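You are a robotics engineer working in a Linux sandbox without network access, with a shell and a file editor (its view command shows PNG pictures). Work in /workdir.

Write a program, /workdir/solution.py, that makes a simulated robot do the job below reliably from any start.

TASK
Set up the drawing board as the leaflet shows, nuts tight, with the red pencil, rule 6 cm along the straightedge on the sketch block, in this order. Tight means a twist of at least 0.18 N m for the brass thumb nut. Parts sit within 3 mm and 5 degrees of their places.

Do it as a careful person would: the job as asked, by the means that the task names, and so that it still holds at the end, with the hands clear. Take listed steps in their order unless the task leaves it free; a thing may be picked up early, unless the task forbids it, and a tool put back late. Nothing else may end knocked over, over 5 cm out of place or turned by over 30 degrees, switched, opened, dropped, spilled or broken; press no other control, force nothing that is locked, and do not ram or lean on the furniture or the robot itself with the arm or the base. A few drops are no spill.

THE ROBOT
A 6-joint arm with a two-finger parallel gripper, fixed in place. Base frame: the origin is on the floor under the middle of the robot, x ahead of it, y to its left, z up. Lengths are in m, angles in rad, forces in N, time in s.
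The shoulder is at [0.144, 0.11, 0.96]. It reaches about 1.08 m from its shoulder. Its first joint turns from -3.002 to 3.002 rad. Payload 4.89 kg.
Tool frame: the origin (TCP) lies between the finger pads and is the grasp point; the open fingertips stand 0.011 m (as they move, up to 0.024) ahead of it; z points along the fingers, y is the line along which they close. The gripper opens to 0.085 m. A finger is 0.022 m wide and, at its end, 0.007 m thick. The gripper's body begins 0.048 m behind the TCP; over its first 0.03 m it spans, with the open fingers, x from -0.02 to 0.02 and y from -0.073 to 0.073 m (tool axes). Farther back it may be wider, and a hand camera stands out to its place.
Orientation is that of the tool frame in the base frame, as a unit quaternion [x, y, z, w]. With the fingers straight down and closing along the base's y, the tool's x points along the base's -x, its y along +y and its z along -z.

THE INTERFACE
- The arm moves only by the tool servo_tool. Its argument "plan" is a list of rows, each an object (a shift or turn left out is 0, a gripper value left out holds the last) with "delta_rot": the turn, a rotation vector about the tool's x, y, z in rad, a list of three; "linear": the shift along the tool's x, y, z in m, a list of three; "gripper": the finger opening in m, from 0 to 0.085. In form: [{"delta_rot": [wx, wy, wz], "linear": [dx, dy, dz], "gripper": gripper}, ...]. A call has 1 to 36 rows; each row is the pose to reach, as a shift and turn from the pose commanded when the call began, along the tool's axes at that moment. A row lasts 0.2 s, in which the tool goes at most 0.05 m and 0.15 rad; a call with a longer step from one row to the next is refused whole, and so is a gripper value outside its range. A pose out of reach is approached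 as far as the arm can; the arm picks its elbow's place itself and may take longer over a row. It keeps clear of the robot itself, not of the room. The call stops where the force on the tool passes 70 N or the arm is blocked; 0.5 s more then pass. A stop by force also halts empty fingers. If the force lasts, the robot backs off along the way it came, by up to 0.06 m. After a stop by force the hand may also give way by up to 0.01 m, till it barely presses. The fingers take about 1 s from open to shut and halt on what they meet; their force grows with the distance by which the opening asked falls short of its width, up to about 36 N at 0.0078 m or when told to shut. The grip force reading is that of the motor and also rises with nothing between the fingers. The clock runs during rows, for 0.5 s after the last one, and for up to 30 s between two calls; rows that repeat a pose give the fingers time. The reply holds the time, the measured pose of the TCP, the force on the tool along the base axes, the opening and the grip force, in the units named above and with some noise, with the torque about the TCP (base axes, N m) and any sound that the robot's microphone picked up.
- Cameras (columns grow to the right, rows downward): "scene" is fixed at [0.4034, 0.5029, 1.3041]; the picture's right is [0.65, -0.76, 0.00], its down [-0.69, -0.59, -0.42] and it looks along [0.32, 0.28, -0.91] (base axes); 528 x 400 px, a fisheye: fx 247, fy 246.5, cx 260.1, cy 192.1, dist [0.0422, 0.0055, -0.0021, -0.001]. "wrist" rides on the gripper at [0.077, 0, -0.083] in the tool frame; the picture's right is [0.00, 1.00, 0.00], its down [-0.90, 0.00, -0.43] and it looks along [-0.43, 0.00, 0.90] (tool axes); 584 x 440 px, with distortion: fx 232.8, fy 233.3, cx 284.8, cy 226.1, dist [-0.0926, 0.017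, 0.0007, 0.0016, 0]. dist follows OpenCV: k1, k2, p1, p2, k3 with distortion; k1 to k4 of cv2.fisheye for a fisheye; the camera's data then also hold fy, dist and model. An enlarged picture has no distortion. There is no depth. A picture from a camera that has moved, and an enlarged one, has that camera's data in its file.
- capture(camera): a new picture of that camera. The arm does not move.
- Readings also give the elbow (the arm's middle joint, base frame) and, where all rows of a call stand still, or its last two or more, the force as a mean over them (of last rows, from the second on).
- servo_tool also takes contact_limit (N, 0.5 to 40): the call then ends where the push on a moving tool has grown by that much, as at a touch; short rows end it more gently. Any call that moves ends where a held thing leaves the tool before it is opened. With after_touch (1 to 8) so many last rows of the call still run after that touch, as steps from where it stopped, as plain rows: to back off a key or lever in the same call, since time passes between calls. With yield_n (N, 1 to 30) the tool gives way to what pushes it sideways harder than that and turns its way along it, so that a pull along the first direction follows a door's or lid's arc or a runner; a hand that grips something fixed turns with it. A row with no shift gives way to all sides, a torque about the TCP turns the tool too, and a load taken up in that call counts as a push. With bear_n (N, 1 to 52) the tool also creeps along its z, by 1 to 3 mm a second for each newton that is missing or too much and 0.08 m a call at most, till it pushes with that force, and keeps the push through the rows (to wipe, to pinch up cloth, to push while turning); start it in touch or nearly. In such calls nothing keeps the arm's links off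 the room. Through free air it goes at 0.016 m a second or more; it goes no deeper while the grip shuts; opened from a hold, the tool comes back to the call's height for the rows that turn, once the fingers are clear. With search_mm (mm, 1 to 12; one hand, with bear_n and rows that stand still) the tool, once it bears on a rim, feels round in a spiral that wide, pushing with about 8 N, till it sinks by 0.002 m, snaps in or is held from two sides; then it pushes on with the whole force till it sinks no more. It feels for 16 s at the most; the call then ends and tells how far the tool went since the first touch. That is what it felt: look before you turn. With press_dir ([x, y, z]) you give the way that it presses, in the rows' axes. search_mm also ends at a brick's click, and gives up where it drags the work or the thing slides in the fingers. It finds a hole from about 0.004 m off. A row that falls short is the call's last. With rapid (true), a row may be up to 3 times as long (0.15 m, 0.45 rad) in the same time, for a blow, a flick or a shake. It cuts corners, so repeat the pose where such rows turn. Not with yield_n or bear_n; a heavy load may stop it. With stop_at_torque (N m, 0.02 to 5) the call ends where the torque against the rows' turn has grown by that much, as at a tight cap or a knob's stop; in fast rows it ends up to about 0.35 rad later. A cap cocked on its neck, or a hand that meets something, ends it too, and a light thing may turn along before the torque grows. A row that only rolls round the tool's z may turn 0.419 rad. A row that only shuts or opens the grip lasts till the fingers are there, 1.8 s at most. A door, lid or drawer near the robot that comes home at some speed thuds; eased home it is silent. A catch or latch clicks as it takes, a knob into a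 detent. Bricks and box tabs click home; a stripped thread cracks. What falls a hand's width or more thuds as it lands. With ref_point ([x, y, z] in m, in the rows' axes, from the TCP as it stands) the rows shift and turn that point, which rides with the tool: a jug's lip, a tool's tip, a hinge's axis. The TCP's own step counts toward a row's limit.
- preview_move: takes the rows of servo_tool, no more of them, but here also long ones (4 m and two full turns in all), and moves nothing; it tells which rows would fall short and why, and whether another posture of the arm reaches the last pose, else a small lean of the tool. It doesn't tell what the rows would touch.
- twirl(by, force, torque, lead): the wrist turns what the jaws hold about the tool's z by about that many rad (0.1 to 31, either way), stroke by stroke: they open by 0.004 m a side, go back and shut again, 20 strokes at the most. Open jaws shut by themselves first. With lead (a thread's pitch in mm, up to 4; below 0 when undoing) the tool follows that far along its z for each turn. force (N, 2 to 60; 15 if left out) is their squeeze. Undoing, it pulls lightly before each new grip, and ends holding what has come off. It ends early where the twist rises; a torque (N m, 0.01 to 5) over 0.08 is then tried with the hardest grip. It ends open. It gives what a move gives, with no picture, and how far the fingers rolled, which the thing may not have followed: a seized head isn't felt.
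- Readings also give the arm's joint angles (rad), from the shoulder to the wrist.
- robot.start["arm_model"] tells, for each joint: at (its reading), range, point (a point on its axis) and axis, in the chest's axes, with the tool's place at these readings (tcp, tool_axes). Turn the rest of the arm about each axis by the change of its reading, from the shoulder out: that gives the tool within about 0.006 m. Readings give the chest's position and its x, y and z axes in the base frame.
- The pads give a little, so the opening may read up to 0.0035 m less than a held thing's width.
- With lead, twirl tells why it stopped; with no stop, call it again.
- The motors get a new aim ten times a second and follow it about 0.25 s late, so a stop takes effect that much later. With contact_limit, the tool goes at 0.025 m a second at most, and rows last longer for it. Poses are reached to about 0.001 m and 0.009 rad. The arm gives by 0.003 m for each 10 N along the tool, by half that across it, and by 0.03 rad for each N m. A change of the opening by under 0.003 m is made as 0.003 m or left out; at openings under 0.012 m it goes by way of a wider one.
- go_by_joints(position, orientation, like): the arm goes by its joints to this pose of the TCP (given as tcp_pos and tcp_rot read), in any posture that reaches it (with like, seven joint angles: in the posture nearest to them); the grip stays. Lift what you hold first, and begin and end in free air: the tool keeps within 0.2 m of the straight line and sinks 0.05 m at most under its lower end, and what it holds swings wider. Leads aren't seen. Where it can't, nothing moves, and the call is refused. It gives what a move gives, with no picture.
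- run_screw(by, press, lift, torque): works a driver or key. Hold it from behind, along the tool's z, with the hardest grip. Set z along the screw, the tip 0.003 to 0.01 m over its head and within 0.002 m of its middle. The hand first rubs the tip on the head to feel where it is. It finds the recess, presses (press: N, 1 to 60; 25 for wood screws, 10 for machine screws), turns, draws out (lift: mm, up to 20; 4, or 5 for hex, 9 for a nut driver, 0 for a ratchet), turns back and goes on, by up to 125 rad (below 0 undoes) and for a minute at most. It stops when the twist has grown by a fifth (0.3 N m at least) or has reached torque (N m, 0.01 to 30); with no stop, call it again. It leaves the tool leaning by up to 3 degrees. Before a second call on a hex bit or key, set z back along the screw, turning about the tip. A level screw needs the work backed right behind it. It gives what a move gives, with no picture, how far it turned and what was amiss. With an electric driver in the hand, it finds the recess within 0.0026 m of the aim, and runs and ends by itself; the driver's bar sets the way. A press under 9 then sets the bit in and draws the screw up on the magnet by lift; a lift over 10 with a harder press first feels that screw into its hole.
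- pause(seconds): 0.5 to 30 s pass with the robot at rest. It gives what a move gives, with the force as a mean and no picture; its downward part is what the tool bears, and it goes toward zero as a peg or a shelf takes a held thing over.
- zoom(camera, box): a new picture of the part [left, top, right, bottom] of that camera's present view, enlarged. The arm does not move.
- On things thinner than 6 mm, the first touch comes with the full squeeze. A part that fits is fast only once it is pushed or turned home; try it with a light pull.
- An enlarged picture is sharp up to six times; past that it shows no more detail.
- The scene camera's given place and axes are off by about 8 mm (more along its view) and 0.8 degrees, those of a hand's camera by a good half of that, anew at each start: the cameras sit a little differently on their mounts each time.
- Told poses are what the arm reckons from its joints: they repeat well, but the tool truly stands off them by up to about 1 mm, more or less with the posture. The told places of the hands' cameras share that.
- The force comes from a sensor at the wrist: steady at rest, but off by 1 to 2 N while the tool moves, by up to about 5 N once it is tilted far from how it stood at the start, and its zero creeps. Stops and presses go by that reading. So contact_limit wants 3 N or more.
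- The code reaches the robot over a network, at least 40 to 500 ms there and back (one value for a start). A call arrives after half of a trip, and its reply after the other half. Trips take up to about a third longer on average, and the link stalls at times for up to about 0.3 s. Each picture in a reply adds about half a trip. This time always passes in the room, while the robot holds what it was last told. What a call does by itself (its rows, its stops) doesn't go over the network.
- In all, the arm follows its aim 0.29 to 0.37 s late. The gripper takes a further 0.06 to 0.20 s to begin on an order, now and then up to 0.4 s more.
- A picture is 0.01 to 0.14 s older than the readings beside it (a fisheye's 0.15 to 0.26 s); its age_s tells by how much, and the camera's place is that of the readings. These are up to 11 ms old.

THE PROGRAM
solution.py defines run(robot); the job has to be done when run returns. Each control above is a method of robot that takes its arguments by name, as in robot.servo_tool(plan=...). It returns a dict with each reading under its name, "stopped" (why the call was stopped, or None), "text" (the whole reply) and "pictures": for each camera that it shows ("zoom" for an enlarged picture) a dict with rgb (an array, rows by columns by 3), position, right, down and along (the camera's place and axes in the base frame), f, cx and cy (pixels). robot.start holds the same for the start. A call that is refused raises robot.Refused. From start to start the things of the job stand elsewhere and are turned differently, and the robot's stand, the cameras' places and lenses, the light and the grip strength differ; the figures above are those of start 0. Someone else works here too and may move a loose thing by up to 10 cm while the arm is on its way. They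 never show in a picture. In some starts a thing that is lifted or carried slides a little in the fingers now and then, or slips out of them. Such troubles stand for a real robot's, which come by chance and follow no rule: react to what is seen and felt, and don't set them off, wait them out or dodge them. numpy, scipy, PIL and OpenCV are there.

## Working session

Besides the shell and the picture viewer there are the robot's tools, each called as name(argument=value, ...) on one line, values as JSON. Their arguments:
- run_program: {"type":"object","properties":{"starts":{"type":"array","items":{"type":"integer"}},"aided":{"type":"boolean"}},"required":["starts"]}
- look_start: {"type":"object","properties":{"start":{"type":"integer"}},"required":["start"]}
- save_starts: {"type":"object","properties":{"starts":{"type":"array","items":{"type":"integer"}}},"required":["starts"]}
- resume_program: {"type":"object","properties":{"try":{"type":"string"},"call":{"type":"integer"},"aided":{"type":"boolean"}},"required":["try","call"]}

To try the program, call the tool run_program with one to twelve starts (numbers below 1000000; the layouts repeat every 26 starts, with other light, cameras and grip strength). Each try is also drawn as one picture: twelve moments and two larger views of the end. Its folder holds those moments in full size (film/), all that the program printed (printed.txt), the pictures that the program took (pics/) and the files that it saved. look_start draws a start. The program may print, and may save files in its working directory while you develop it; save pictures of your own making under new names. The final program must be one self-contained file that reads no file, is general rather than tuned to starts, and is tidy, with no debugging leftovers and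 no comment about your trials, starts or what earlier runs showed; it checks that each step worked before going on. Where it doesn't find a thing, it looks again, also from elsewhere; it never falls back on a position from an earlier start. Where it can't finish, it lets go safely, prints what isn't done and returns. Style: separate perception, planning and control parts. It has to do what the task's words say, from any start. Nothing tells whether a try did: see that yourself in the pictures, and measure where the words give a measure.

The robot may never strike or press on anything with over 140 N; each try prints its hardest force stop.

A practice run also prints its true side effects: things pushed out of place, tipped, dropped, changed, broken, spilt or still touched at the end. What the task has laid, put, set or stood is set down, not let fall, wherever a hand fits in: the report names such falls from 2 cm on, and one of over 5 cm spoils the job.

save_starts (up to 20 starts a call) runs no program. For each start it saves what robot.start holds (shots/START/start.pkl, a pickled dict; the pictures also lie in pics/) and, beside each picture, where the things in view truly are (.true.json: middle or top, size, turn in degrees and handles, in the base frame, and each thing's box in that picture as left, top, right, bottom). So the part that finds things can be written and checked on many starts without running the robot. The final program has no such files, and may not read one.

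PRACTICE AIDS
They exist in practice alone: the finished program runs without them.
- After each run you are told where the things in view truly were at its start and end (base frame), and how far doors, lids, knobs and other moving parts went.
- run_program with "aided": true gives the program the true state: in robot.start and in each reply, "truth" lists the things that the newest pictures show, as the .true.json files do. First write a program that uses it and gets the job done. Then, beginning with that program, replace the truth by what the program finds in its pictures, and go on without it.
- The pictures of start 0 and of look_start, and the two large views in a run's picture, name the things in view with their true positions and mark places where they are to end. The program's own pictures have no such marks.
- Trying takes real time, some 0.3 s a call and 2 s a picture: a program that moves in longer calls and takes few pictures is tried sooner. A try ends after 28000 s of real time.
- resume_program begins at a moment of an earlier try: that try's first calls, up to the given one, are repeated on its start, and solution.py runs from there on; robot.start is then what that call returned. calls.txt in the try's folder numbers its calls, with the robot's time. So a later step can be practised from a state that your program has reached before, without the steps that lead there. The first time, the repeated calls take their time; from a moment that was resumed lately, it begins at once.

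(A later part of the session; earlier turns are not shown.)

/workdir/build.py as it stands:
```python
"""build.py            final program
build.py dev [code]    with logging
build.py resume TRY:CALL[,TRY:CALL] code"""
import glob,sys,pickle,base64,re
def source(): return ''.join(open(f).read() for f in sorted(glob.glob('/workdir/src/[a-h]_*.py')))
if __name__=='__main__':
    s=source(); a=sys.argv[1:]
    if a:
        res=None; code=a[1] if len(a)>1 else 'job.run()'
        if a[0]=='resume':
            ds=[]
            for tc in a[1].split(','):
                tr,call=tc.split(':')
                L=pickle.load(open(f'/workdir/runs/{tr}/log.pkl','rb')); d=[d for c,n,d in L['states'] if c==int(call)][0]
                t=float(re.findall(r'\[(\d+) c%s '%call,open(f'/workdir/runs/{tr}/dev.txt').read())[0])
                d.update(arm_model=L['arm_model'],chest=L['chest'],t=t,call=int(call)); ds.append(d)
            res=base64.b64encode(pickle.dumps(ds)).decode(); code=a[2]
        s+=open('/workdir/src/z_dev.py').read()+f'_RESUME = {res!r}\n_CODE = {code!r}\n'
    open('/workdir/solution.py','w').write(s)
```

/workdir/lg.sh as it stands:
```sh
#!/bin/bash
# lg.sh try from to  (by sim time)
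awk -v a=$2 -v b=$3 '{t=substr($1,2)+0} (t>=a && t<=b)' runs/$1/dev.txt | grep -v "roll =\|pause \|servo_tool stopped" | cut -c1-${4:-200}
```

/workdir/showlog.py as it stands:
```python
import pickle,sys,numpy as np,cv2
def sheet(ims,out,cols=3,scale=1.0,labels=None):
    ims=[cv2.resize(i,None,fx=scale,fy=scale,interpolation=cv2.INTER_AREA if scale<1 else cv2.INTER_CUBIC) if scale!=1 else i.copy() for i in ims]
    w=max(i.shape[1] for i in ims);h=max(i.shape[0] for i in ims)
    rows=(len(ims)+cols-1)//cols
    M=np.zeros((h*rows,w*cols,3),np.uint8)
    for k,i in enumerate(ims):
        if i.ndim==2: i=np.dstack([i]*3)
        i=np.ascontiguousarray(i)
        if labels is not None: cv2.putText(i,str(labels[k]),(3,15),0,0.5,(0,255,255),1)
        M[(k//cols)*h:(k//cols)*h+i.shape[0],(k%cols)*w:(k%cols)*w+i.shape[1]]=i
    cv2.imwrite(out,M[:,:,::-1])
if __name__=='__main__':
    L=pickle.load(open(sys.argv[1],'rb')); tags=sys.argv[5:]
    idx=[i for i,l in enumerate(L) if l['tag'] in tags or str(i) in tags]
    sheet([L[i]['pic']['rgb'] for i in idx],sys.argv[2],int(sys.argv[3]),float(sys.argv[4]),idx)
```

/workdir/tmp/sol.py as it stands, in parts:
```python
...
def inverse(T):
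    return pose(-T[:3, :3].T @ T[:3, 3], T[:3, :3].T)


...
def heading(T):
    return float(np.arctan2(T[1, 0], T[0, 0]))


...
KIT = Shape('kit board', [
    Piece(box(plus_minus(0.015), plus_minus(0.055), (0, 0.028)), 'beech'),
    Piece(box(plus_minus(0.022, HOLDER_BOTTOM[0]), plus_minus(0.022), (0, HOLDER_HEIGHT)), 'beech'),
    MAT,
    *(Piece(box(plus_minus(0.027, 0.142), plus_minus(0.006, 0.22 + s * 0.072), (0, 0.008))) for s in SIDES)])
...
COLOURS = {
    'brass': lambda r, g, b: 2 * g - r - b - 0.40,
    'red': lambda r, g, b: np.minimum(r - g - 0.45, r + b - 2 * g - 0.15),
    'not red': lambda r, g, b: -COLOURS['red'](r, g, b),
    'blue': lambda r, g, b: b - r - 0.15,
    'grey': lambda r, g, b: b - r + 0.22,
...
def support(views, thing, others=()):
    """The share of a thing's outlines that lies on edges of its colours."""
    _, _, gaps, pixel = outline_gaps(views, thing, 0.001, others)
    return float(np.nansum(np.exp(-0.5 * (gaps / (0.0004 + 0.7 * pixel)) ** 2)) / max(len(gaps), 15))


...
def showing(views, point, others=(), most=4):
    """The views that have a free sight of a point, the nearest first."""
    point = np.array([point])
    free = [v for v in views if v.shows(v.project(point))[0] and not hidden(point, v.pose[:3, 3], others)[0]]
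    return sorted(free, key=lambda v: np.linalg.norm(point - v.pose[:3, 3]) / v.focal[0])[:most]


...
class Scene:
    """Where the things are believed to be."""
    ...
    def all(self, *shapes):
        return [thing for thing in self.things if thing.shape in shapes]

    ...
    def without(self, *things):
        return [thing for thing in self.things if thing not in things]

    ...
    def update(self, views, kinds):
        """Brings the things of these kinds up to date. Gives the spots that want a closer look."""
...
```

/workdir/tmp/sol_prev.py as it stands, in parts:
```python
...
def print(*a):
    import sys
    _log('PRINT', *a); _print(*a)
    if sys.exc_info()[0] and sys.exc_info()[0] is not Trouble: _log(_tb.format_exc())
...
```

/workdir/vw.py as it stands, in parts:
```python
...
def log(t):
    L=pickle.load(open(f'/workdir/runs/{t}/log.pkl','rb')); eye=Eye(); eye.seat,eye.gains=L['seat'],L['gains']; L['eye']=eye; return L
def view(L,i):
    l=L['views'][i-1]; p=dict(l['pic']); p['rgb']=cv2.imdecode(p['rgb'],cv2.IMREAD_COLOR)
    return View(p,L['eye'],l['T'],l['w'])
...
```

```bash
cd /workdir && cat src/f_job.py
```

```text
# ======================================================================================
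# The job
# ======================================================================================

# A part's pose on the board, how far above that it meets what guides it, and how far off it may lie.
Place = collections.namedtuple('Place', 'at entry slack')

BLOCK_PLACE = Place(pose((STUD_X, 0, 0)), STUD_HEIGHT, 0.003)
NUT_PLACES = [Place(pose((STUD_X, s * STUD_OFFSET, STUD_HEIGHT - 0.005)), 0.005, 0.006) for s in SIDES]
STRAIGHTEDGE_PLACE = Place(pose((0, 0, PAPER_HEIGHT)), 0, 0.002)
PEG_PLACES = [Place(pose((0, s * LUG_OFFSET, PAPER_HEIGHT + LUG_HEIGHT - PIN_LENGTH)), PIN_LENGTH, 0.003)
              for s in SIDES]

NUDGES = [np.zeros(3)] + [rot(UP * (2 * np.pi * k / count + radius * 500)) @ EX * radius
                          for radius, count in ((0.0012, 5), (0.0023, 8)) for k in range(count)]
SURVEY = [(x, y) for x in (-0.06, 0.11) for y in (-0.32, -0.12, 0.1, 0.3)]
OUTSKIRTS = [(0.03, -0.45), (-0.14, -0.22), (-0.14, 0), (-0.14, 0.22), (0.03, 0.45), (0.03, 0)]
SOUGHT_WITH = {NUT: (PEG, PENCIL), PEG: (NUT, PENCIL), PENCIL: (NUT, PEG, KIT)}

# Pairs of torque and squeeze: where the pads slip on a nut, they squeeze harder and ask less, yet more than tight.
TWISTS = [(0.3, 15), (0.3, 60), (0.26, 60), (0.22, 60), (0.22, 60)]
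LINE, ATTEMPTS = 0.06, 12
MISHAPS = (Trouble, ValueError, cv2.error)


def details(thing):
    """The groups of points that are worth a close-up each."""
    pieces = thing.shape.pieces
    groups = [p.corners for p in pieces[2:4]] if thing.shape is STRAIGHTEDGE else [
        pieces[0].corners if thing.shape is BLOCK else thing.shape.corners]
    return [apply(thing.at, corners) for corners in groups]


class Job:
    def __init__(self, robot):
        self.arm = Arm(robot)
        self.scene = self.planner = self.source = None
        self.ruled = False

    # ---- Finding things ----

    def find_rings(self):
        """Looks round from above for the board's red rings. Gives the point between them."""
        height = self.arm.reach.base[2] + 0.12
        self.arm.go(self.arm.reach.drawn_in(shifted(self.arm.aim, UP * max(0, height - self.arm.aim[2, 3]))))
        for radius, bearing in itertools.product((0.58, 0.72), (0.45, 0.1, 0.8, -0.3, -0.7)):
            self.arm.go(pose(rot(UP * bearing) @ (radius, 0, height), tool_turn(0)))
            view = self.arm.look()
            found = ring_pair(view)
            if found:
                return np.mean([view.on_level(outline, found[1]).mean(0) for outline in found[0]], axis=0)
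        raise Trouble('the board is not to be seen')

    def find_board(self):
        """Looks at the rings with the hand turned and tilted, which tells the camera's seat as well."""
        middle, views = self.find_rings(), []
        for yaw, tilt, offset in ((0, (0, 0, 0), (-0.05, 0, 0.3)), (0, (0, -0.4, 0), (-0.13, 0, 0.26)),
                                  (0, (0, 0.3, 0), (0, 0, 0.28)), (0, (0.35, 0, 0), (-0.03, -0.09, 0.27)),
                                  (0, (-0.35, 0, 0), (-0.03, 0.09, 0.27)), (1.5, (0, 0, 0), (0, -0.03, 0.28)),
                                  (-1.5, (0, 0, 0), (0, 0.03, 0.28))):
            turn = tool_turn(yaw, tilt)
            self.arm.go(self.arm.reach.drawn_in(pose(middle + offset - turn @ self.arm.mount[:3, 3], turn)))
            views.append(self.arm.look())
        board, scatter = calibrate(self.arm.eye, views)
        if scatter > 0.0006:
            self.arm.eye.seat = np.eye(4)
            raise Trouble('the views of the board do not agree')
        balance(self.arm.eye, views, board)
        board = max((board @ level_pose((0, 0, 0), yaw) for yaw in (0, np.pi)),
                    key=lambda at: support(views, Thing(BOARD, at)))
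        self.scene = Scene(board)
        self.planner = Planner(self.arm.reach, self.scene)
        return True

    def travel(self, tool):
        arm = self.arm
        way = arm.way(*self.planner.route(arm.aim, tool, arm.opening, arm.load))
        arm.run(self.planner.lowered(way, arm.opening, arm.load) if arm.load else way)

    def look_from(self, tool):
        """A wide picture, with empty fingers spread out of the way."""
        self.travel(tool)
        if not self.arm.load and self.arm.opening < 0.08:
            self.arm.grip(0.085)
        return self.arm.look()

    def tour(self, stands):
        """Wide pictures from these poses, always from the nearest one next."""
        while stands:
            yield self.look_from(stands.pop(int(np.argmin([np.linalg.norm(T - self.arm.pose) for T in stands]))))

    def views_from(self, spots):
        """Wide pictures from above these spots of the board's plane."""
        return list(self.tour([self.planner.overhead(self.arm.mount, spot) for spot in spots]))

    def close_ups(self, groups, thing=None):
        """Enlarged pictures of groups of points from three sides, and a wide one from each."""
        close, wide = [], []
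        for view in self.tour(self.planner.stands(self.arm.mount, np.vstack(groups), thing)):
            wide.append(view)
            close += [self.arm.zoom(points) for points in groups]
        return close, wide

    def survey(self, shapes, near=None):
        """Looks for things, first round a point and then farther and farther off, till none is lacking."""
        spots, views = SURVEY, []
        if near is not None:
            spots = sorted(SURVEY, key=lambda spot: np.linalg.norm(apply(self.scene.board, (*spot, 0)) - near))
        for batch in ([spots] if near is None else [spots[:4], spots[4:]]) + [OUTSKIRTS]:
            views += self.views_from(batch)
            for spot, kinds in self.scene.update(views, shapes)[:5]:
                if self.scene.lacks(kinds):
                    self.scene.update(self.close_ups([spot + box(*[plus_minus(0.035)] * 3)])[0], kinds)
            if not self.scene.lacks(shapes):
                return

    def examine(self, thing):
        """Measures a thing closely, and the board with it if it lies there."""
        close, wide = self.close_ups(details(thing), thing)
        if np.linalg.norm(thing.middle - self.scene.board[:3, 3]) < 0.15:
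            self.follow_board(wide)
        return self.scene.measure(thing, close, wide)

    def follow_board(self, views):
        """Keeps the board's pose up to date; looks for it anew if it is not where it was."""
        held = [self.arm.held] if self.arm.load else []
        if self.scene.track_board(views, held):
            return True
        for view in self.views_from([(-0.05, 0)]):
            found = ring_pair(view)
            if found:
                a, b = (view.on_level(outline, self.scene.board[2, 3]).mean(0) for outline in found[0])
                yaw = heading(self.scene.board)
                yaw += wrap(2 * (np.arctan2(*(a - b)[1::-1]) - np.pi / 2 - yaw)) / 2
                self.scene.move_board(level_pose((a + b) / 2, yaw))
            self.scene.track_board([view], [self.arm.held] if self.arm.load else [])
        return False

    def regard_load(self):
        """Looks at how the thing sits in the fingers now."""
        held, tool = self.arm.held, self.arm.pose
        framed = slipped(held, tool) if held.shape is PENCIL else [held]
        view = self.arm.zoom(np.vstack([thing.corners for thing in framed]))
        self.arm.load = in_hand(view, held, self.scene.all(KIT)).moved(inverse(tool))

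    # ---- Taking and putting ----

    def take(self, thing, plan):
        arm, others = self.arm, self.scene.without(thing)
        thing.at = squared_up(thing)
        if abs(arm.opening - plan.opening) > 0.002:
            arm.grip(plan.opening)
        self.travel(backed(thing.at @ plan.grasp, HOVER))
        seen, share = fit([arm.zoom(thing.corners)], thing, others, 0.004, (0.001, 0.001, 0.0002), (0.002, 0.002, 0.02))
        if share < 0.35:
            raise Trouble(f'the {thing.shape.name} is not where it was')
        if not thing.shape.is_round:
            thing.at = seen.at
        thing.at = shifted(thing.at, seen.middle - thing.middle)
        tool = thing.at @ plan.grasp
        arm.settle(backed(tool, HOVER - 0.005), (0, 0, HOVER))
        way = tool[:3, 2]
        if arm.touch(way * ((tool[:3, 3] - arm.pose[:3, 3]) @ way), 5, 0.005):
            raise Trouble(f'the fingers met something on the way to the {thing.shape.name}')
        arm.grip(0)
        if abs(arm.opening - thing.width(tool)) > 0.003:
            raise Trouble(f'the fingers missed the {thing.shape.name}')
        load = thing.moved(inverse(arm.pose))
        across = load.at[:3, :3] @ plan.grasp[:3, 1]
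        point = apply(load.at, plan.grasp[:3, 3] + plan.grasp[:3, 2] * 0.015)
        arm.load = load.moved(pose(point * (1, 0, 1), swing(across, EY)) @ pose(-point))
        self.scene.things, self.source = others, thing.at
        arm.go(self.planner.lift(arm.aim, arm.load))

    def rake(self, thing, tool, stroke):
        """Presses lightly on a thing's top and rolls it along."""
        arm = self.arm
        arm.grip(0)
        self.travel(backed(tool, HOVER))
        arm.settle(backed(tool, 0.035), (0, 0, HOVER))
        if arm.touch(-UP * 0.04, 3, 0.002) and abs(arm.pose[2, 3] - tool[2, 3]) < 0.003:
            arm.bear([shifted(arm.aim, stroke * part) for part in np.linspace(-0.3, 1.1, 22).clip(0, 1)], 4)
            thing.at = shifted(thing.at, stroke / 2)
        arm.go(backed(arm.aim, HOVER))

    def tool_for(self, at):
        return at @ inverse(self.arm.load.at)

    def carry(self, at):
        self.travel(self.tool_for(at))
        self.regard_load()

    def sink(self, at, slack, press=True, search=False):
        """Lowers the load to a pose, feeling round where it catches; with press, till it bears there."""
        arm = self.arm

        def above():
            return arm.held.at[2, 3] - at[2, 3]

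        for k, nudge in enumerate(NUDGES):
            arm.settle(self.tool_for(shifted(at, nudge + UP * above())), arm.load.at[:3, 3])
            met = arm.touch(-UP * (above() + (max(0.006, 1.5 * slack) if press else 0)), 4)
            if met and slack < above() < 0.03 and search and k % 6 == 0:
                arm.feel_for_hole()
            if met and above() > slack:
                self.regard_load()
            if above() < slack and (met or not press):
                return
            arm.go(shifted(arm.aim, UP * 0.0035))
        raise Trouble(f'the {arm.load.shape.name} does not go home')

    def put(self, goal, entry, mouth=None):
        """Sets the load down at a pose; entry is how deep it goes into what guides it, mouth where it enters."""
        first = goal if mouth is None else pose(np.r_[mouth[:2], goal[2, 3]], goal[:3, :3])
        self.arm.go(self.tool_for(shifted(first, UP * (entry + 0.006))))
        if mouth is not None:
            self.sink(shifted(first, UP * (entry - 0.007)), 0.002, press=False)
        slack = 0.002 if entry < 0.01 else 0.004 if entry < 0.04 else 0.012
        self.sink(goal, slack, search=entry > 0.003 and self.arm.load.shape.is_round)
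        self.release()

    def park(self, goal):
        """Carries the load to a rest and sets it down there."""
        entry = max(0, self.scene.floor_under(goal[:3, 3] + UP * HOLDER_HEIGHT) - goal[2, 3])
        self.carry(shifted(goal, UP * (entry + 0.015)))
        self.put(goal, entry)

    def release(self):
        arm, thing = self.arm, self.arm.held
        arm.load = None
        arm.grip(thing.width(arm.pose) + 0.012)
        self.scene.things.append(thing)
        arm.touch(-arm.pose[:3, 2] * 0.03, 8, 0.005)
        arm.go(arm.reach.drawn_in(backed(arm.aim, 0.03)))

    def set_aside(self, skip=0):
        """Sets the load down where it is safe: at a rest, passing over the first few, or else where it came from."""
        load = self.arm.load
        for goals in itertools.chain(itertools.islice(self.planner.rests(self.arm.held), skip, None), [[self.source]]):
            _, goal = self.planner.best_goal(load.shape, inverse(load.at), goals, self.planner.obstacles())
            if goal is not None:
                return self.park(goal)
        raise Trouble(f'there is no room for the {load.shape.name}')

    def recover(self):
        """Gets the hand empty and clear after a mishap."""
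        arm = self.arm

        def set_aside(skip=0):
            arm.touch(UP * 0.03, 8, 0.005)
            self.set_aside(skip)

        def set_down():
            arm.touch(-UP * 0.25, 4, 0.003)
            self.release()

        def back_off():
            arm.grip(min(0.085, arm.opening + 0.008))
            arm.touch(-arm.pose[:3, 2] * 0.04, 15, 0.005)
            arm.go(arm.reach.drawn_in(shifted(arm.aim, UP * max(0, self.planner.travel_height - arm.aim[2, 3]))))

        for action in (set_aside, lambda: set_aside(1), set_down, back_off):
            try:
                if self.scene and (arm.load or action is back_off):
                    action()
            except MISHAPS as mishap:
                print(f'While clearing up: {mishap}.')

    def insist(self, step, *args):
        """Tries a step till it tells that it is done, clearing up after each mishap."""
        blocked = 0
        for _ in range(ATTEMPTS):
            try:
                if step(*args):
                    return
            except MISHAPS as mishap:
                print(f'Mishap: {mishap}.')
                self.recover()
                blocked += isinstance(mishap, Blocked)
                if blocked == 3:
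                    raise Impasse(mishap) from None
        raise Impasse('it failed again and again')

    def locate(self, shape):
        """Looks anew for the loose things of a shape, and for what may stand near them."""
        near = (self.scene.loose(shape) or self.scene.things)[0].middle
        self.survey({shape, *SOUGHT_WITH.get(shape, ())}, near)

    def fetch(self, shape, goals, tried):
        """Takes a loose thing in a grasp that suits one of the goals, and gives that goal.

        Where there is no such grasp, it sets the thing down better or rakes it free, and gives None.
        """
        loose = sorted(self.scene.loose(shape), key=lambda thing: np.linalg.norm(thing.middle - goals[0][:3, 3]))
        if not loose:
            raise Blocked(f'no {shape.name} is to be seen')
        for thing in loose:
            self.examine(thing)
            plan = self.planner.transfer(thing, self.planner.stages(thing, goals), tried)
            if plan:
                tried.append(squared_up(thing) @ plan.grasp)
                self.take(thing, plan)
                return plan.goal if any(plan.goal is goal for goal in goals) else self.park(plan.goal)
        raking = self.planner.raking(loose[0]) if shape.is_round else None
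        if not raking:
            raise Blocked(f'the hand does not get at the {shape.name}')
        return self.rake(loose[0], *raking)

    def seated(self, shape, place):
        """The thing that sits at a place, as a close look shows, or None."""
        for thing in self.scene.all(shape):
            if np.linalg.norm(self.scene.off_place(thing, place.at)) < 0.012:
                self.examine(thing)
                off, yaw = self.scene.off_place(thing, place.at), heading(thing.at) - heading(self.scene.board)
                askew = 0 if shape.is_round else abs(np.sin(yaw)) * np.abs(shape.corners[:, 1]).max()
                upright = lean(thing.at) < (0.2 if shape is PEG else 0.07)
                thing.fitted = np.linalg.norm(off[:2]) + askew < place.slack and off[2] < 0.0025 and upright
                if thing.fitted:
                    return thing
        return None

    def sight_lug(self, goal):
        """Looks past the held peg at the lug over a goal. Gives its middle, and how far off that seems to lie."""
        ruler = self.scene.one(STRAIGHTEDGE)
        lug = min(details(ruler), key=lambda corners: np.linalg.norm(corners.mean(0) - goal[:3, 3]))
        seen, share = fit([self.arm.zoom(lug)], ruler, [self.arm.held], 0.003, (0.002, 0.002, 0.0001), 0.0002)
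        off = (seen.middle - ruler.middle) * (1, 1, 0) * (share > 0.5)
        return lug.mean(0) + off, off

    def fit_part(self, shape, place, tried):
        """Gives the part that is seen to sit at a place; if there is none, puts one there and gives None."""
        thing = self.seated(shape, place)
        if not thing:
            self.locate(shape)
            thing = self.seated(shape, place)
        if thing:
            return thing
        goal = self.scene.board @ place.at
        if shape is STRAIGHTEDGE and self.scene.one(shape).at[:3, 0] @ goal[:3, 0] < 0:
            goal = goal @ level_pose((0, 0, 0), np.pi)
        goal = self.fetch(shape, spun(goal) if shape.is_round else [goal], tried)
        if goal is not None:
            on_board = inverse(self.scene.board) @ goal
            self.carry(shifted(goal, UP * (place.entry + (0.016 if place.entry else 0.03))))
            if not self.follow_board([self.arm.look()]):
                self.carry(shifted(self.scene.board @ on_board, UP * (place.entry + 0.016)))
            goal, mouth = self.scene.board @ on_board, None
            if shape is PEG:
                mouth, off = self.sight_lug(goal)
                goal = shifted(goal, off)
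            self.put(goal, place.entry, mouth)
        return None

    # ---- The steps ----

    def look_over_kit(self):
        self.survey({KIT, BLOCK, STRAIGHTEDGE, PENCIL, NUT, PEG})
        return self.scene.one(KIT) and self.scene.one(PENCIL)

    def screw_on(self, place, tried):
        """Sets a nut on its stud, runs it down in long strokes and turns it home with a set torque."""
        nut = self.fit_part(NUT, place, tried)
        if not nut:
            return False
        arm, stroke = self.arm, 5.3
        seat = apply(self.scene.board, (*place.at[:2, 3], SPINE_HEIGHT))
        tool = pose(seat + UP * (0.007 + fingertip(NUT.width)), tool_turn(0))
        tool[:3, :3] = tool_turn(arm.reach.bearing(tool) + stroke / 2)
        arm.grip(NUT.width + 0.012)
        self.travel(backed(tool, 0.03))
        arm.settle(backed(tool, 0.025), (0, 0, 0.04))
        if arm.touch(UP * (tool[2, 3] - arm.pose[2, 3]), 5, 0.005):
            raise Trouble('the fingers met something on the way to the nut')
        for _ in range(int((nut.at[2, 3] - seat[2] - 0.001) / 0.0008)):
            arm.grip(0)
            free = arm.roll(stroke, stop_at_torque=0.15)
            arm.grip(NUT.width + 0.008)
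            arm.roll(arm.reach.yaw(arm.aim) - arm.reach.yaw(tool))
            if not free:
                break
        arm.roll(stroke / 2)
        tight = any(arm.twirl(15, *twist) for twist in TWISTS)
        arm.grip(NUT.width + 0.012)
        arm.go(backed(arm.aim, 0.04))
        nut.at = shifted(nut.at, seat - nut.at[:3, 3])
        self.examine(nut)
        return tight and nut.at[2, 3] - seat[2] < 0.002 and lean(nut.at) < 0.1

    def push_in_peg(self, place, tried):
        """Puts a peg through a lug. As long as no peg holds the straightedge, that is laid again if need be."""
        pegs = self.scene.all(PEG)
        if any(peg.fitted or np.linalg.norm(self.scene.off_place(peg, place.at)) < 0.004 for peg in pegs):
            self.inspect_straightedge()
        else:
            self.insist(self.fit_part, STRAIGHTEDGE, STRAIGHTEDGE_PLACE, [])
        return self.fit_part(PEG, place, tried)

    def inspect_straightedge(self):
        if self.scene.lacks([STRAIGHTEDGE]):
            self.locate(STRAIGHTEDGE)
        ruler = self.scene.one(STRAIGHTEDGE)
        self.examine(ruler)
        ruler.fitted = True
        return ruler

    def rule_line(self, tried):
        """Rules a line along the plate's edge that is away from the spine, unless a long enough one is seen there."""
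        arm, ruler, board = self.arm, self.inspect_straightedge(), self.scene.board
        yaw = heading(board) + wrap(2 * (heading(ruler.at) - heading(board))) / 2
        edge = level_pose(np.r_[ruler.at[:2, 3], board[2, 3] + PAPER_HEIGHT], yaw) @ pose((-PLATE_HALF_WIDTH, 0, 0))
        if self.ruled:
            strip = apply(edge, box([0], plus_minus(0.06), [0]))
            self.look_from(self.planner.stand(arm.mount, apply(edge, (-0.1, 0, 0.25)), strip))
            drawn = line_length(arm.zoom(strip), edge)
            print(f'The line measures {drawn * 100:.1f} cm.')
            if drawn >= LINE:
                return True
        length = LINE + 0.0028
        starts = spun(edge @ pose((-0.0045, -length / 2, 0)))
        self.locate(PENCIL)
        self.insist(self.return_pencil, [])
        if self.fetch(PENCIL, starts[::6], tried) is not None:
            start = min(starts, key=lambda at: self.planner.ruling_cost(self.tool_for(at), edge))
            self.carry(shifted(start, UP * 0.02))
            arm.settle(self.tool_for(shifted(start, UP * 0.008)), arm.load.at[:3, 3])
            arm.rule(edge[:3, 0], edge[:3, 1] * length)
            self.ruled = True
            self.set_aside()
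        return False

    def return_pencil(self, tried):
        """Sees to it that the pencil stands in its holder."""
        if self.scene.lacks([PENCIL]):
            self.locate(PENCIL)
        pencil = self.scene.one(PENCIL)
        self.examine(pencil)
        if lean(pencil.at) < 0.1 and np.linalg.norm(pencil.at[:3, 3] - self.scene.holder[:3, 3]) < 0.01:
            return True
        if self.fetch(PENCIL, spun(self.scene.holder), tried) is not None:
            self.set_aside()
        return False

    def stand_clear(self):
        self.travel(self.planner.overhead(self.arm.mount, (-0.02, -0.05)))
        return True

    def run(self):
        steps = [('finding the board', self.find_board),
                 ('looking over the kit', self.look_over_kit),
                 ('the sketch block on the studs', self.fit_part, BLOCK, BLOCK_PLACE, []),
                 ('the first thumb nut tight', self.screw_on, NUT_PLACES[0], []),
                 ('the second thumb nut tight', self.screw_on, NUT_PLACES[1], []),
                 ('the straightedge over the ringed holes', self.fit_part, STRAIGHTEDGE, STRAIGHTEDGE_PLACE, []),
                 ('the first peg through its lug', self.push_in_peg, PEG_PLACES[0], []),
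                 ('the second peg through its lug', self.push_in_peg, PEG_PLACES[1], []),
                 ('the ruled line', self.rule_line, []),
                 ('the pencil back in its holder', self.return_pencil, []),
                 ('the hand clear', self.stand_clear)]
        for k, (_, *step) in enumerate(steps):
            try:
                self.insist(*step)
            except Impasse as impasse:
                print(f'Stopped: {impasse}. Not done: {"; ".join(name for name, *_ in steps[k:])}.')
                return
        print('The board is set up and the line is ruled.')


def run(robot):
    Job(robot).run()
```

```bash
cd /workdir && cat vw.py | head -60; ls runs | tr '\n' ' '; nproc
```

```text
"""vw.py TRY idx... : overlays of logged views (idx = picture number as in dev.txt pN, 1-based)"""
from off import *
SH={s.name:s for s in (BOARD, KIT, BLOCK, STRAIGHTEDGE, PENCIL, NUT, PEG)}
def log(t):
    L=pickle.load(open(f'/workdir/runs/{t}/log.pkl','rb')); eye=Eye(); eye.seat,eye.gains=L['seat'],L['gains']; L['eye']=eye; return L
def view(L,i):
    l=L['views'][i-1]; p=dict(l['pic']); p['rgb']=cv2.imdecode(p['rgb'],cv2.IMREAD_COLOR)
    return View(p,L['eye'],l['T'],l['w'])
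def things(L,i): return [Thing(SH[n],a) for n,a in L['views'][i-1]['things']]
def grid(ims,cols,path='/workdir/tmp/v.png'):
    h=max(i.shape[0] for i in ims); w=max(i.shape[1] for i in ims); rows=(len(ims)+cols-1)//cols
    S=np.zeros((rows*h,cols*w,3),np.uint8)
    for k,im in enumerate(ims): S[k//cols*h:k//cols*h+im.shape[0],k%cols*w:k%cols*w+im.shape[1]]=im
    cv2.imwrite(path,S[...,::-1])
if __name__=='__main__':
    a=sys.argv[1:]; raw='raw' in a; a=[x for x in a if x!='raw']; L=log(a[0]); ims=[]
    for i in map(int,a[1:]):
        v=view(L,i); im=draw(v,[] if raw else things(L,min(i+1,len(L['views']))) ); im=cv2.resize(im,(584,440),interpolation=cv2.INTER_AREA); cv2.putText(im,str(i),(5,20),0,0.7,(255,0,255),2); ims.append(im)
    grid(ims,min(len(ims),3 if len(ims)!=4 else 2))
001_start0 003_start0 004_start0 005_start6 006_start8 007_start11 007_start34 007_start7 007_start8 008_start8 009_start8 011_start1 011_start10 011_start11 011_start12 011_start2 011_start3 011_start4 011_start5 011_start6 011_start7 011_start8 011_start9 012_start0 012_start11 012_start3 012_start9 013_start0 014_start0 015_start1 015_start10 015_start11 015_start12 015_start2 015_start3 015_start4 015_start5 015_start6 015_start7 015_start8 015_start9 016_start1 017_start27 017_start29 017_start31 017_start33 017_start36 017_start38 018_start26 018_start28 018_start30 018_start32 018_start35 018_start37 021_start37 022_start13 022_start14 022_start15 022_start16 022_start17 022_start18 022_start26 023_start53 023_start54 023_start55 023_start56 023_start57 023_start58 023_start59 023_start60 024_start55 025_start55 026_start55 027_start55 028_start39 028_start40 028_start41 028_start42 028_start43 028_start44 028_start61 028_start62 028_start63 028_start64 028_start78 028_start79 029_start42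 029_start44 029_start63 030_start39 031_start66 031_start68 031_start70 031_start80 031_start81 031_start82 031_start83 031_start84 031_start85 031_start86 031_start89 031_start90 2
```

```bash
cd /workdir && cat off.py | head -30; cat > t47.py <<'EOF'
from vw import *
import glob
ths=[0.57,0.62,0.66]
for d in sorted(glob.glob('runs/02[238]*')+glob.glob('runs/031*')):
    L=log(d[5:]); B=L['views'][9]['things'][0][1]
    out=[]
    for th in ths:
        COLOURS['beech']=lambda r,g,b: r-b-th
        vs=[view(L,i) for i in range(9,17)]
        sc=Scene(B); sc.update(vs,{KIT})
        k=sc.all(KIT)
        if k:
            k=k[0]; T=inverse(B)@k.at
            out.append(f'{(T[:3,3]*1000-[35,-220,-20]).round(1)} {np.degrees(heading(T)):.1f} s{support(showing(vs,k.middle),k,sc.without(k)):.2f}')
        else: out.append('NONE')
    print(d[5:],' | '.join(f'{o:32s}' for o in out),flush=True)
EOF
python3 t47.py
```

```text
import pickle,time,sys
from build import source
import os
open(f'/workdir/tmp/sol{os.getpid()}.tmp','w').write(source()); os.replace(f'/workdir/tmp/sol{os.getpid()}.tmp','/workdir/tmp/sol.py')
sys.path.insert(0,'/workdir/tmp')
from sol import *
import sol
from showlog import sheet
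np.set_printoptions(precision=4,suppress=True,linewidth=160)
def load(s): return pickle.load(open(f'/workdir/runs/011_start{s}/log.pkl','rb'))
def V(l,eye):
    T=l['T'] if 'T' in l else pose(l['p'],l['R'])
    return View(l['pic'],eye,T,l['w'])
def tr(l,name): return [t for t in l['truth'] if t['name']==name]
def setup(L):
    eye=Eye(); vs=[V(l,eye) for l in L if l['tag']=='cal']; B,sc=calibrate(eye,vs); B=level_pose(B[:3,3],wrap(2*heading(B))/2); balance(eye,vs,B)
    return eye,B
def draw(v,items,hand=False,crop=None,scale=1):
    im=cv2.resize(v.rgb,None,fx=scale,fy=scale,interpolation=cv2.INTER_CUBIC) if scale!=1 else v.rgb.copy()
    im=np.clip(im*1.3,0,255).astype(np.uint8)
    for th in items:
        shape,at=th.shape,th.at
        for col in dict.fromkeys(p.colour for p in shape.pieces):
            P,N=silhouette(v,[p for p in shape.pieces if p.colour==col],at,3)
            for u in (v.project(P)+0.5)*scale-0.5:
                if abs(u).max()<5000: cv2.circle(im,tuple((u*8).round().astype(int).tolist()),4,(0,255,0) if col else (0,200,255),-1,cv2.LINE_8,3)
    if hand:
        m=cv2.resize(v.fingers.astype(np.uint8),im.shape[1::-1],interpolation=cv2.INTER_NEAREST); cv2.drawContours(im,cv2.findContours(m,cv2.RETR_LIST,cv2.CHAIN_APPROX_NONE)[0],-1,(255,0,255),1)
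    return im
022_start13 [-0.3 -0.5 -0.1] 0.0 s0.73       | [-0.3 -0.5  0. ] 0.1 s0.77       | [-0.2 -0.5  0.2] 0.0 s0.77      
022_start14 [ 0.5  0.3 -0.2] -0.1 s0.72      | [ 0.6  0.2 -0.1] -0.1 s0.77      | [ 0.6  0.2 -0.1] -0.1 s0.75     
022_start15 [-0.9 -0.9 -0.1] 0.1 s0.77       | [-0.8 -0.5  0.5] 0.0 s0.73       | [-0.8 -0.4  0.7] -0.0 s0.66     
022_start16 [-0.  -0.1  0.1] -0.0 s0.76      | [ 0.  -0.   0.5] -0.1 s0.78      | [0.1 0.  0.1] -0.2 s0.76        
022_start17 [0.7 0.6 0.2] -0.3 s0.75         | [0.8 0.6 0.1] -0.2 s0.75         | [0.6 0.5 0.3] -0.2 s0.68        
022_start18 [ 0.2  0.2 -0.1] -0.0 s0.75      | [ 0.2 -0.1 -0.4] -0.0 s0.77      | [ 0.2 -0.4 -0.6] 0.1 s0.72      
022_start26 [ 0.4  0.2 -0.1] -0.1 s0.84      | [0.4 0.1 0.3] -0.0 s0.76         | [0.4 0.2 0.6] -0.1 s0.63        
023_start53 [-0.5 -0.6 -0.3] 0.1 s0.69       | [-0.6 -0.8 -0.2] 0.2 s0.72       | [-0.5 -0.5  0.2] 0.0 s0.71      
023_start54 [-0.6 -0.2  0.1] -0.1 s0.68      | [-0.7 -0.2  0.5] -0.1 s0.77      | [-0.8 -0.1  1.1] -0.2 s0.72     
023_start55 [-0.1 -0.2  0.5] 0.0 s0.79       | [-0.1 -0.1  0.7] -0.1 s0.75      | [-0.1 -0.3  0.4] -0.0 s0.65     
023_start56 [0.7 0.7 0.3] -0.0 s0.78         | [0.6 0.6 0.5] -0.1 s0.71         | [0.5 0.5 0.4] -0.2 s0.60        
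023_start57 [-0.7 -1.8 -0.5] 0.5 s0.67       | [-0.6 -1.8  0.3] 0.6 s0.67       | [-0.5 -1.1  0.2] 0.1 s0.63      
023_start58 [ 0.2  0.1 -0.1] -0.0 s0.82      | [ 0.2 -0.   0.2] 0.0 s0.80       | [ 0.2 -0.1  0.2] 0.0 s0.69      
023_start59 [ 0.1  0.4 -0.1] 0.1 s0.64       | [ 0.1  0.4 -0. ] -0.0 s0.71      | [ 0.2  0.4 -0.2] -0.1 s0.74     
023_start60 [-0.1 -0.1 -0.5] -0.0 s0.73      | [-0.1 -0.2 -0.3] -0.0 s0.75      | [-0.2 -0.1 -0.3] -0.1 s0.70     
028_start39 [-0.3 -0.2  0.6] 0.1 s0.77       | [-0.3 -0.4  1. ] 0.1 s0.73       | [-0.4 -0.6  0.6] 0.1 s0.67      
028_start40 [ 0.   0.4 -0.1] -0.2 s0.75      | [ 0.   0.4 -0. ] -0.2 s0.76      | [ 0.1  0.4 -0.1] -0.1 s0.77     
028_start41 [ 0.4  0.  -0.4] -0.1 s0.83      | [ 0.4  0.1 -0. ] -0.1 s0.80      | [ 0.3  0.  -0. ] -0.1 s0.71     
028_start42 [-0.2 -0.1 -0.3] 0.1 s0.60       | [-0.2 -0.1 -0.3] 0.0 s0.74       | [-0.2 -0.1 -0.3] 0.0 s0.77      
028_start43 [-0.4 -0.7  0.1] 0.0 s0.74       | [-0.4 -0.6  0.7] 0.0 s0.71       | [-0.4 -0.6  0.6] 0.0 s0.66      
028_start44 [-0.3 -1.1 -0.1] 0.2 s0.73       | [-0.4 -1.4  0.3] 0.4 s0.71       | [-0.5 -1.2  0.4] 0.3 s0.64      
028_start61 [-0.1 -0.3 -0.1] 0.0 s0.79       | [-0.1 -0.3 -0.1] -0.0 s0.80      | [-0.  -0.3 -0.2] -0.1 s0.76     
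028_start62 [ 0.9 -0.   0.8] 0.1 s0.72       | [ 0.8 -0.2  0.8] 0.1 s0.68       | [ 0.6 -0.6  0.4] 0.2 s0.63      
028_start63 [-0.5 -0.4 -0.1] 0.0 s0.71       | [-0.4 -0.4  0. ] -0.0 s0.70      | [-0.4 -0.5 -0.2] 0.0 s0.68      
028_start64 [ 1.3  0.4 -0.5] -0.2 s0.66      | [ 1.3  0.3 -0.6] -0.1 s0.69      | [ 1.3  0.  -0.3] -0.0 s0.70     
028_start78 [ 0.3 -0.   0.2] 0.0 s0.74       | [ 0.2 -0.1 -0.1] -0.0 s0.68      | [ 0.2 -0.2 -0.5] -0.1 s0.61     
028_start79 [-0.4 -0.1 -0.2] 0.1 s0.55       | [-0.4 -0.2 -0.2] 0.0 s0.62       | [-0.3 -0.3 -0.4] -0.0 s0.71     
031_start66 [ 0.7  0.2 -0.2] 0.0 s0.74       | [ 0.7 -0.1 -0.1] 0.0 s0.74       | [ 0.6 -0.3 -0. ] 0.1 s0.68      
031_start68 [ 0.1 -0.4 -0.2] 0.0 s0.85       | [ 0.1 -0.3  0.1] -0.0 s0.77      | [ 0. -0.  0.] -0.1 s0.68        
031_start70 [ 0.2 -0.2  0.2] -0.1 s0.80      | [ 0.1 -0.5  0.4] 0.0 s0.78       | [ 0.1 -0.8  0.2] 0.0 s0.70      
031_start80 [ 0.2 -0.1  0.1] -0.0 s0.70      | [ 0.3 -0.3 -0.8] -0.2 s0.67      | [ 0.2 -0.3 -0.8] -0.1 s0.59     
031_start81 [0.5 0.2 0.2] -0.0 s0.71         | [0.5 0.2 0.1] -0.1 s0.67         | [ 0.5  0.  -0.5] -0.1 s0.61     
031_start82 NONE                             | [-1.2 -0.6  0.2] 0.0 s0.60       | [-1.2 -0.6  0.2] 0.0 s0.65      
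031_start83 [0.2 0.1 0.2] 0.0 s0.79          | [0.1 0.  0.2] 0.0 s0.74          | [-0.   0.1  0.4] -0.1 s0.61     
031_start84 [0.6 0.4 0.4] -0.0 s0.72         | [0.7 0.3 0.5] -0.1 s0.80         | [0.6 0.3 0.6] 0.0 s0.75         
031_start85 [-0.3 -0.6 -0.5] 0.1 s0.71       | [-0.3 -0.6 -0.2] 0.1 s0.72       | [-0.3 -0.8 -0. ] 0.1 s0.68      
031_start86 [ 0.6  0.2 -0.1] -0.1 s0.57      | [ 0.7  0.1 -0.2] -0.0 s0.67      | [ 0.7  0.1 -0.3] -0.1 s0.68     
031_start89 [ 0.3  0.3 -0. ] -0.0 s0.76      | [0.3 0.1 0.1] 0.0 s0.77          | [0.2 0.  0.1] 0.0 s0.71         
031_start90 [-0.3 -0.3  0.3] 0.1 s0.78       | [-0.3 -0.4  0.6] 0.1 s0.76       | [-0.3 -0.2  0.6] 0.0 s0.68      
```

```bash
cd /workdir && sed -i 's/ths=\[0.57,0.62,0.66\]/ths=[0.595,0.635,0.68,0.70]/' t47.py && python3 t47.py | sed 's/\[[^]]*\] *-\?[0-9.]* //g; s/  */ /g'
```

```text
022_start13 s0.77 | s0.78 | s0.73 | s0.66 
022_start14 s0.76 | s0.77 | s0.67 | s0.58 
022_start15 s0.77 | s0.71 | s0.60 | s0.52 
022_start16 s0.78 | s0.77 | s0.70 | s0.61 
022_start17 s0.76 | s0.74 | s0.61 | s0.55 
022_start18 s0.77 | s0.75 | s0.69 | s0.63 
022_start26 s0.81 | s0.72 | s0.55 | NONE 
023_start53 s0.71 | s0.72 | s0.69 | s0.67 
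023_start54 s0.74 | s0.76 | s0.63 | NONE 
023_start55 s0.78 | s0.71 | s0.58 | NONE 
023_start56 s0.76 | s0.68 | NONE | NONE 
023_start57 s0.68 | s0.66 | s0.60 | s0.55 
023_start58 s0.82 | s0.77 | s0.59 | NONE 
023_start59 s0.68 | s0.74 | s0.73 | s0.68 
023_start60 s0.75 | s0.74 | s0.65 | s0.57 
028_start39 s0.76 | s0.70 | s0.63 | s0.59 
028_start40 s0.76 | s0.78 | s0.77 | s0.73 
028_start41 s0.81 | s0.78 | s0.66 | s0.56 
028_start42 s0.69 | s0.75 | s0.77 | s0.76 
028_start43 s0.75 | s0.69 | s0.62 | s0.54 
028_start44 s0.72 | s0.68 | s0.59 | NONE 
028_start61 s0.80 | s0.79 | s0.71 | s0.61 
028_start62 s0.71 | s0.65 | s0.59 | s0.55 
028_start63 s0.73 | s0.69 | s0.64 | s0.59 
028_start64 s0.67 | s0.70 | s0.68 | s0.63 
028_start78 s0.71 | s0.65 | s0.54 | NONE 
028_start79 s0.58 | s0.66 | s0.73 | s0.71 
031_start66 s0.75 | s0.72 | s0.64 | s0.57 
031_start68 s0.82 | s0.75 | s0.61 | NONE 
031_start70 s0.79 | s0.76 | NONE | s0.60 
031_start80 s0.69 | s0.64 | NONE | NONE 
031_start81 s0.70 | s0.64 | s0.57 | s0.52 
031_start82 s0.56 | s0.64 | s0.64 | s0.58 
031_start83 s0.78 | s0.71 | s0.54 | NONE 
031_start84 s0.77 | s0.80 | s0.67 | s0.58 
031_start85 s0.72 | s0.71 | s0.64 | s0.58 
031_start86 s0.63 | s0.68 | s0.63 | s0.57 
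031_start89 s0.77 | s0.75 | s0.67 | s0.60 
031_start90 s0.77 | s0.73 | s0.64 | s0.58 
```

```bash
cd /workdir && ./lg.sh 031_start81 120 360 170 | head -120
```

```text
[120 c59 p27] take = sketch block [ 35.9 317.4 -20. ] lean 0.1 yaw 30.7 s0.92 w 0.0241 load [-8.3409  0.     37.1824]
[131 c62 p28] regard s0.93 shift [-0.3185  0.4777  0.6836] turn [ 0.   0.2 -0. ]
[131 c63 p29] track_board = False [0.6951 0.3402 0.7594] yaw -0.09 s0.0
[150 c67 p30] track_board = True [0.6954 0.3404 0.7595] yaw -0.03 s0.58
[169 c71 p31] regard s0.58 shift [-0.9106  0.236   8.1257] turn [-0.1 -0.7 -0. ]
[175 c74 p31] touch = True sketch block [105.    0.   22.3] lean 0.2 yaw -0.3
[175 c75 p32] regard s0.69 shift [0.8501 0.2735 2.8542] turn [-0.   1.2  0. ]
[184 c80 p32] touch = True sketch block [106.3   0.2  22. ] lean 0.3 yaw 0.3
[184 c81 p33] regard s0.68 shift [-0.2701 -0.0064  0.2594] turn [-0.  -0.9  0. ]
[189 c84 p33] touch = True sketch block [104.6   1.5  21.7] lean 0.2 yaw -0.2
[189 c85 p34] regard s0.68 shift [-0.2498  0.0682  0.0111] turn [-0.  -0.4  0. ]
[194 c88 p34] touch = True sketch block [104.    0.2  21.8] lean 0.3 yaw 0.1
[194 c89 p35] regard s0.72 shift [-0.4765 -0.0192 -0.1403] turn [-0.1 -0.4  0. ]
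[203 c94 p35] touch = True sketch block [104.5  -0.8  21.6] lean 0.3 yaw 0.0
[203 c95 p36] regard s0.73 shift [-0.225   0.0537  0.1809] turn [-0.1 -0.4  0. ]
[208 c98 p36] touch = True sketch block [106.5  -0.5  21.7] lean 0.3 yaw 0.1
[208 c99 p37] regard s0.72 shift [-0.2708  0.0313 -0.1994] turn [-0.1 -0.7  0. ]
[214 c102 p37] touch = True sketch block [105.8   2.5  21.1] lean 0.1 yaw 0.1
[214 c103 p38] regard s0.74 shift [-0.3533 -0.0629 -0.036 ] turn [-0.1 -0.3  0. ]
[219 c106 p38] touch = True sketch block [104.5   2.4  20. ] lean 0.4 yaw -0.0
[219 c107 p39] regard s0.76 shift [-0.3612  0.1188 -0.4414] turn [-0.1 -0.1  0. ]
[227 c112 p39] touch = True sketch block [102.4   0.8  21.6] lean 0.4 yaw -0.1
[227 c113 p40] regard s0.75 shift [-0.4654  0.0459  0.1125] turn [-0.1 -0.5  0. ]
[235 c118 p40] touch = True sketch block [103.   -1.2  21.1] lean 0.2 yaw -0.2
[235 c119 p41] regard s0.75 shift [-0.1286 -0.1666 -0.5882] turn [-0.1  0.1  0. ]
[240 c122 p41] touch = True sketch block [104.   -2.1  21.5] lean 0.1 yaw 0.3
[240 c123 p42] regard s0.73 shift [-0.1278  0.1027 -0.0477] turn [-0.1 -0.1  0. ]
[246 c126 p42] touch = True sketch block [105.7  -2.3  21.7] lean 0.1 yaw -0.2
[246 c127 p43] regard s0.74 shift [-0.2454  0.0872 -0.0421] turn [-0.1 -0.2  0. ]
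[251 c130 p43] touch = True sketch block [107.   -0.7  21.5] lean 0.1 yaw -0.2
[251 c131 p44] regard s0.75 shift [-0.1601 -0.4004 -0.2246] turn [-0.  0. -0.]
[257 c134 p44] touch = True sketch block [107.    1.   21.6] lean 0.1 yaw 0.3
[257 c135 p45] regard s0.76 shift [-0.2279  0.2352 -0.4471] turn [-0.  -0.1 -0. ]
[259 c136 p45] PRINT Mishap: the sketch block does not go home.
[259 c136 p45] recover > 
[261 c137 p45] touch = False sketch block [107.1   0.5  54.6] lean 0.3 yaw 0.3
[261 c137 p45] park > sketch block [168.7 240.2 -19.9] lean 0.0 yaw 0.3
[271 c140 p46] regard s0.74 shift [-0.2388  0.1209 -0.0408] turn [-0.   0.1 -0. ]
[278 c143 p46] touch = False sketch block [169.  239.4 -24.9] lean 0.6 yaw 0.1
[282 c146 p46] touch = False sketch block [170.1 240.6 -25.9] lean 0.3 yaw 0.1
[286 c149 p46] touch = False sketch block [168.6 241.4 -26. ] lean 0.3 yaw 0.3
[294 c154 p46] touch = False sketch block [168.1 240.3 -25.9] lean 0.2 yaw 0.1
[298 c157 p46] touch = False sketch block [168.7 239.5 -25. ] lean 0.2 yaw 0.2
[303 c160 p46] touch = False sketch block [169.7 239.4 -25.2] lean 0.2 yaw 0.2
[307 c163 p46] touch = False sketch block [169.9 242.2 -25.4] lean 0.2 yaw 0.2
[312 c166 p46] touch = False sketch block [168.3 242.8 -25.9] lean 0.2 yaw 0.2
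[316 c169 p46] touch = False sketch block [166.6 241.3 -25.8] lean 0.2 yaw 0.2
[321 c172 p46] touch = False sketch block [166.7 239.5 -25.8] lean 0.2 yaw 0.2
[325 c175 p46] touch = False sketch block [167.9 238.2 -25.3] lean 0.2 yaw 0.2
[329 c178 p46] touch = False sketch block [169.6 238.  -25.6] lean 0.2 yaw 0.1
[334 c181 p46] touch = False sketch block [170.7 239.2 -25.5] lean 0.2 yaw 0.2
[341 c186 p46] touch = False sketch block [171.  240.8 -25.8] lean 0.2 yaw 0.2
[342 c187 p46] PRINT While clearing up: the sketch block does not go home.
[345 c188 p46] touch = False sketch block [170.8 241.2   8.3] lean 0.2 yaw 0.1
[345 c188 p46] park > sketch block [ 68.7 240.2 -19.9] lean 0.0 yaw 0.1
[349 c190 p47] regard s0.92 shift [ 2.3167 -0.177  -4.137 ] turn [0.1 0.3 0.1]
[355 c193 p47] touch = True sketch block [ 68.7 240.1 -21.4] lean 0.3 yaw 0.2
[359 c195 p47] touch = False [0.7635 0.5333 0.7948]
```

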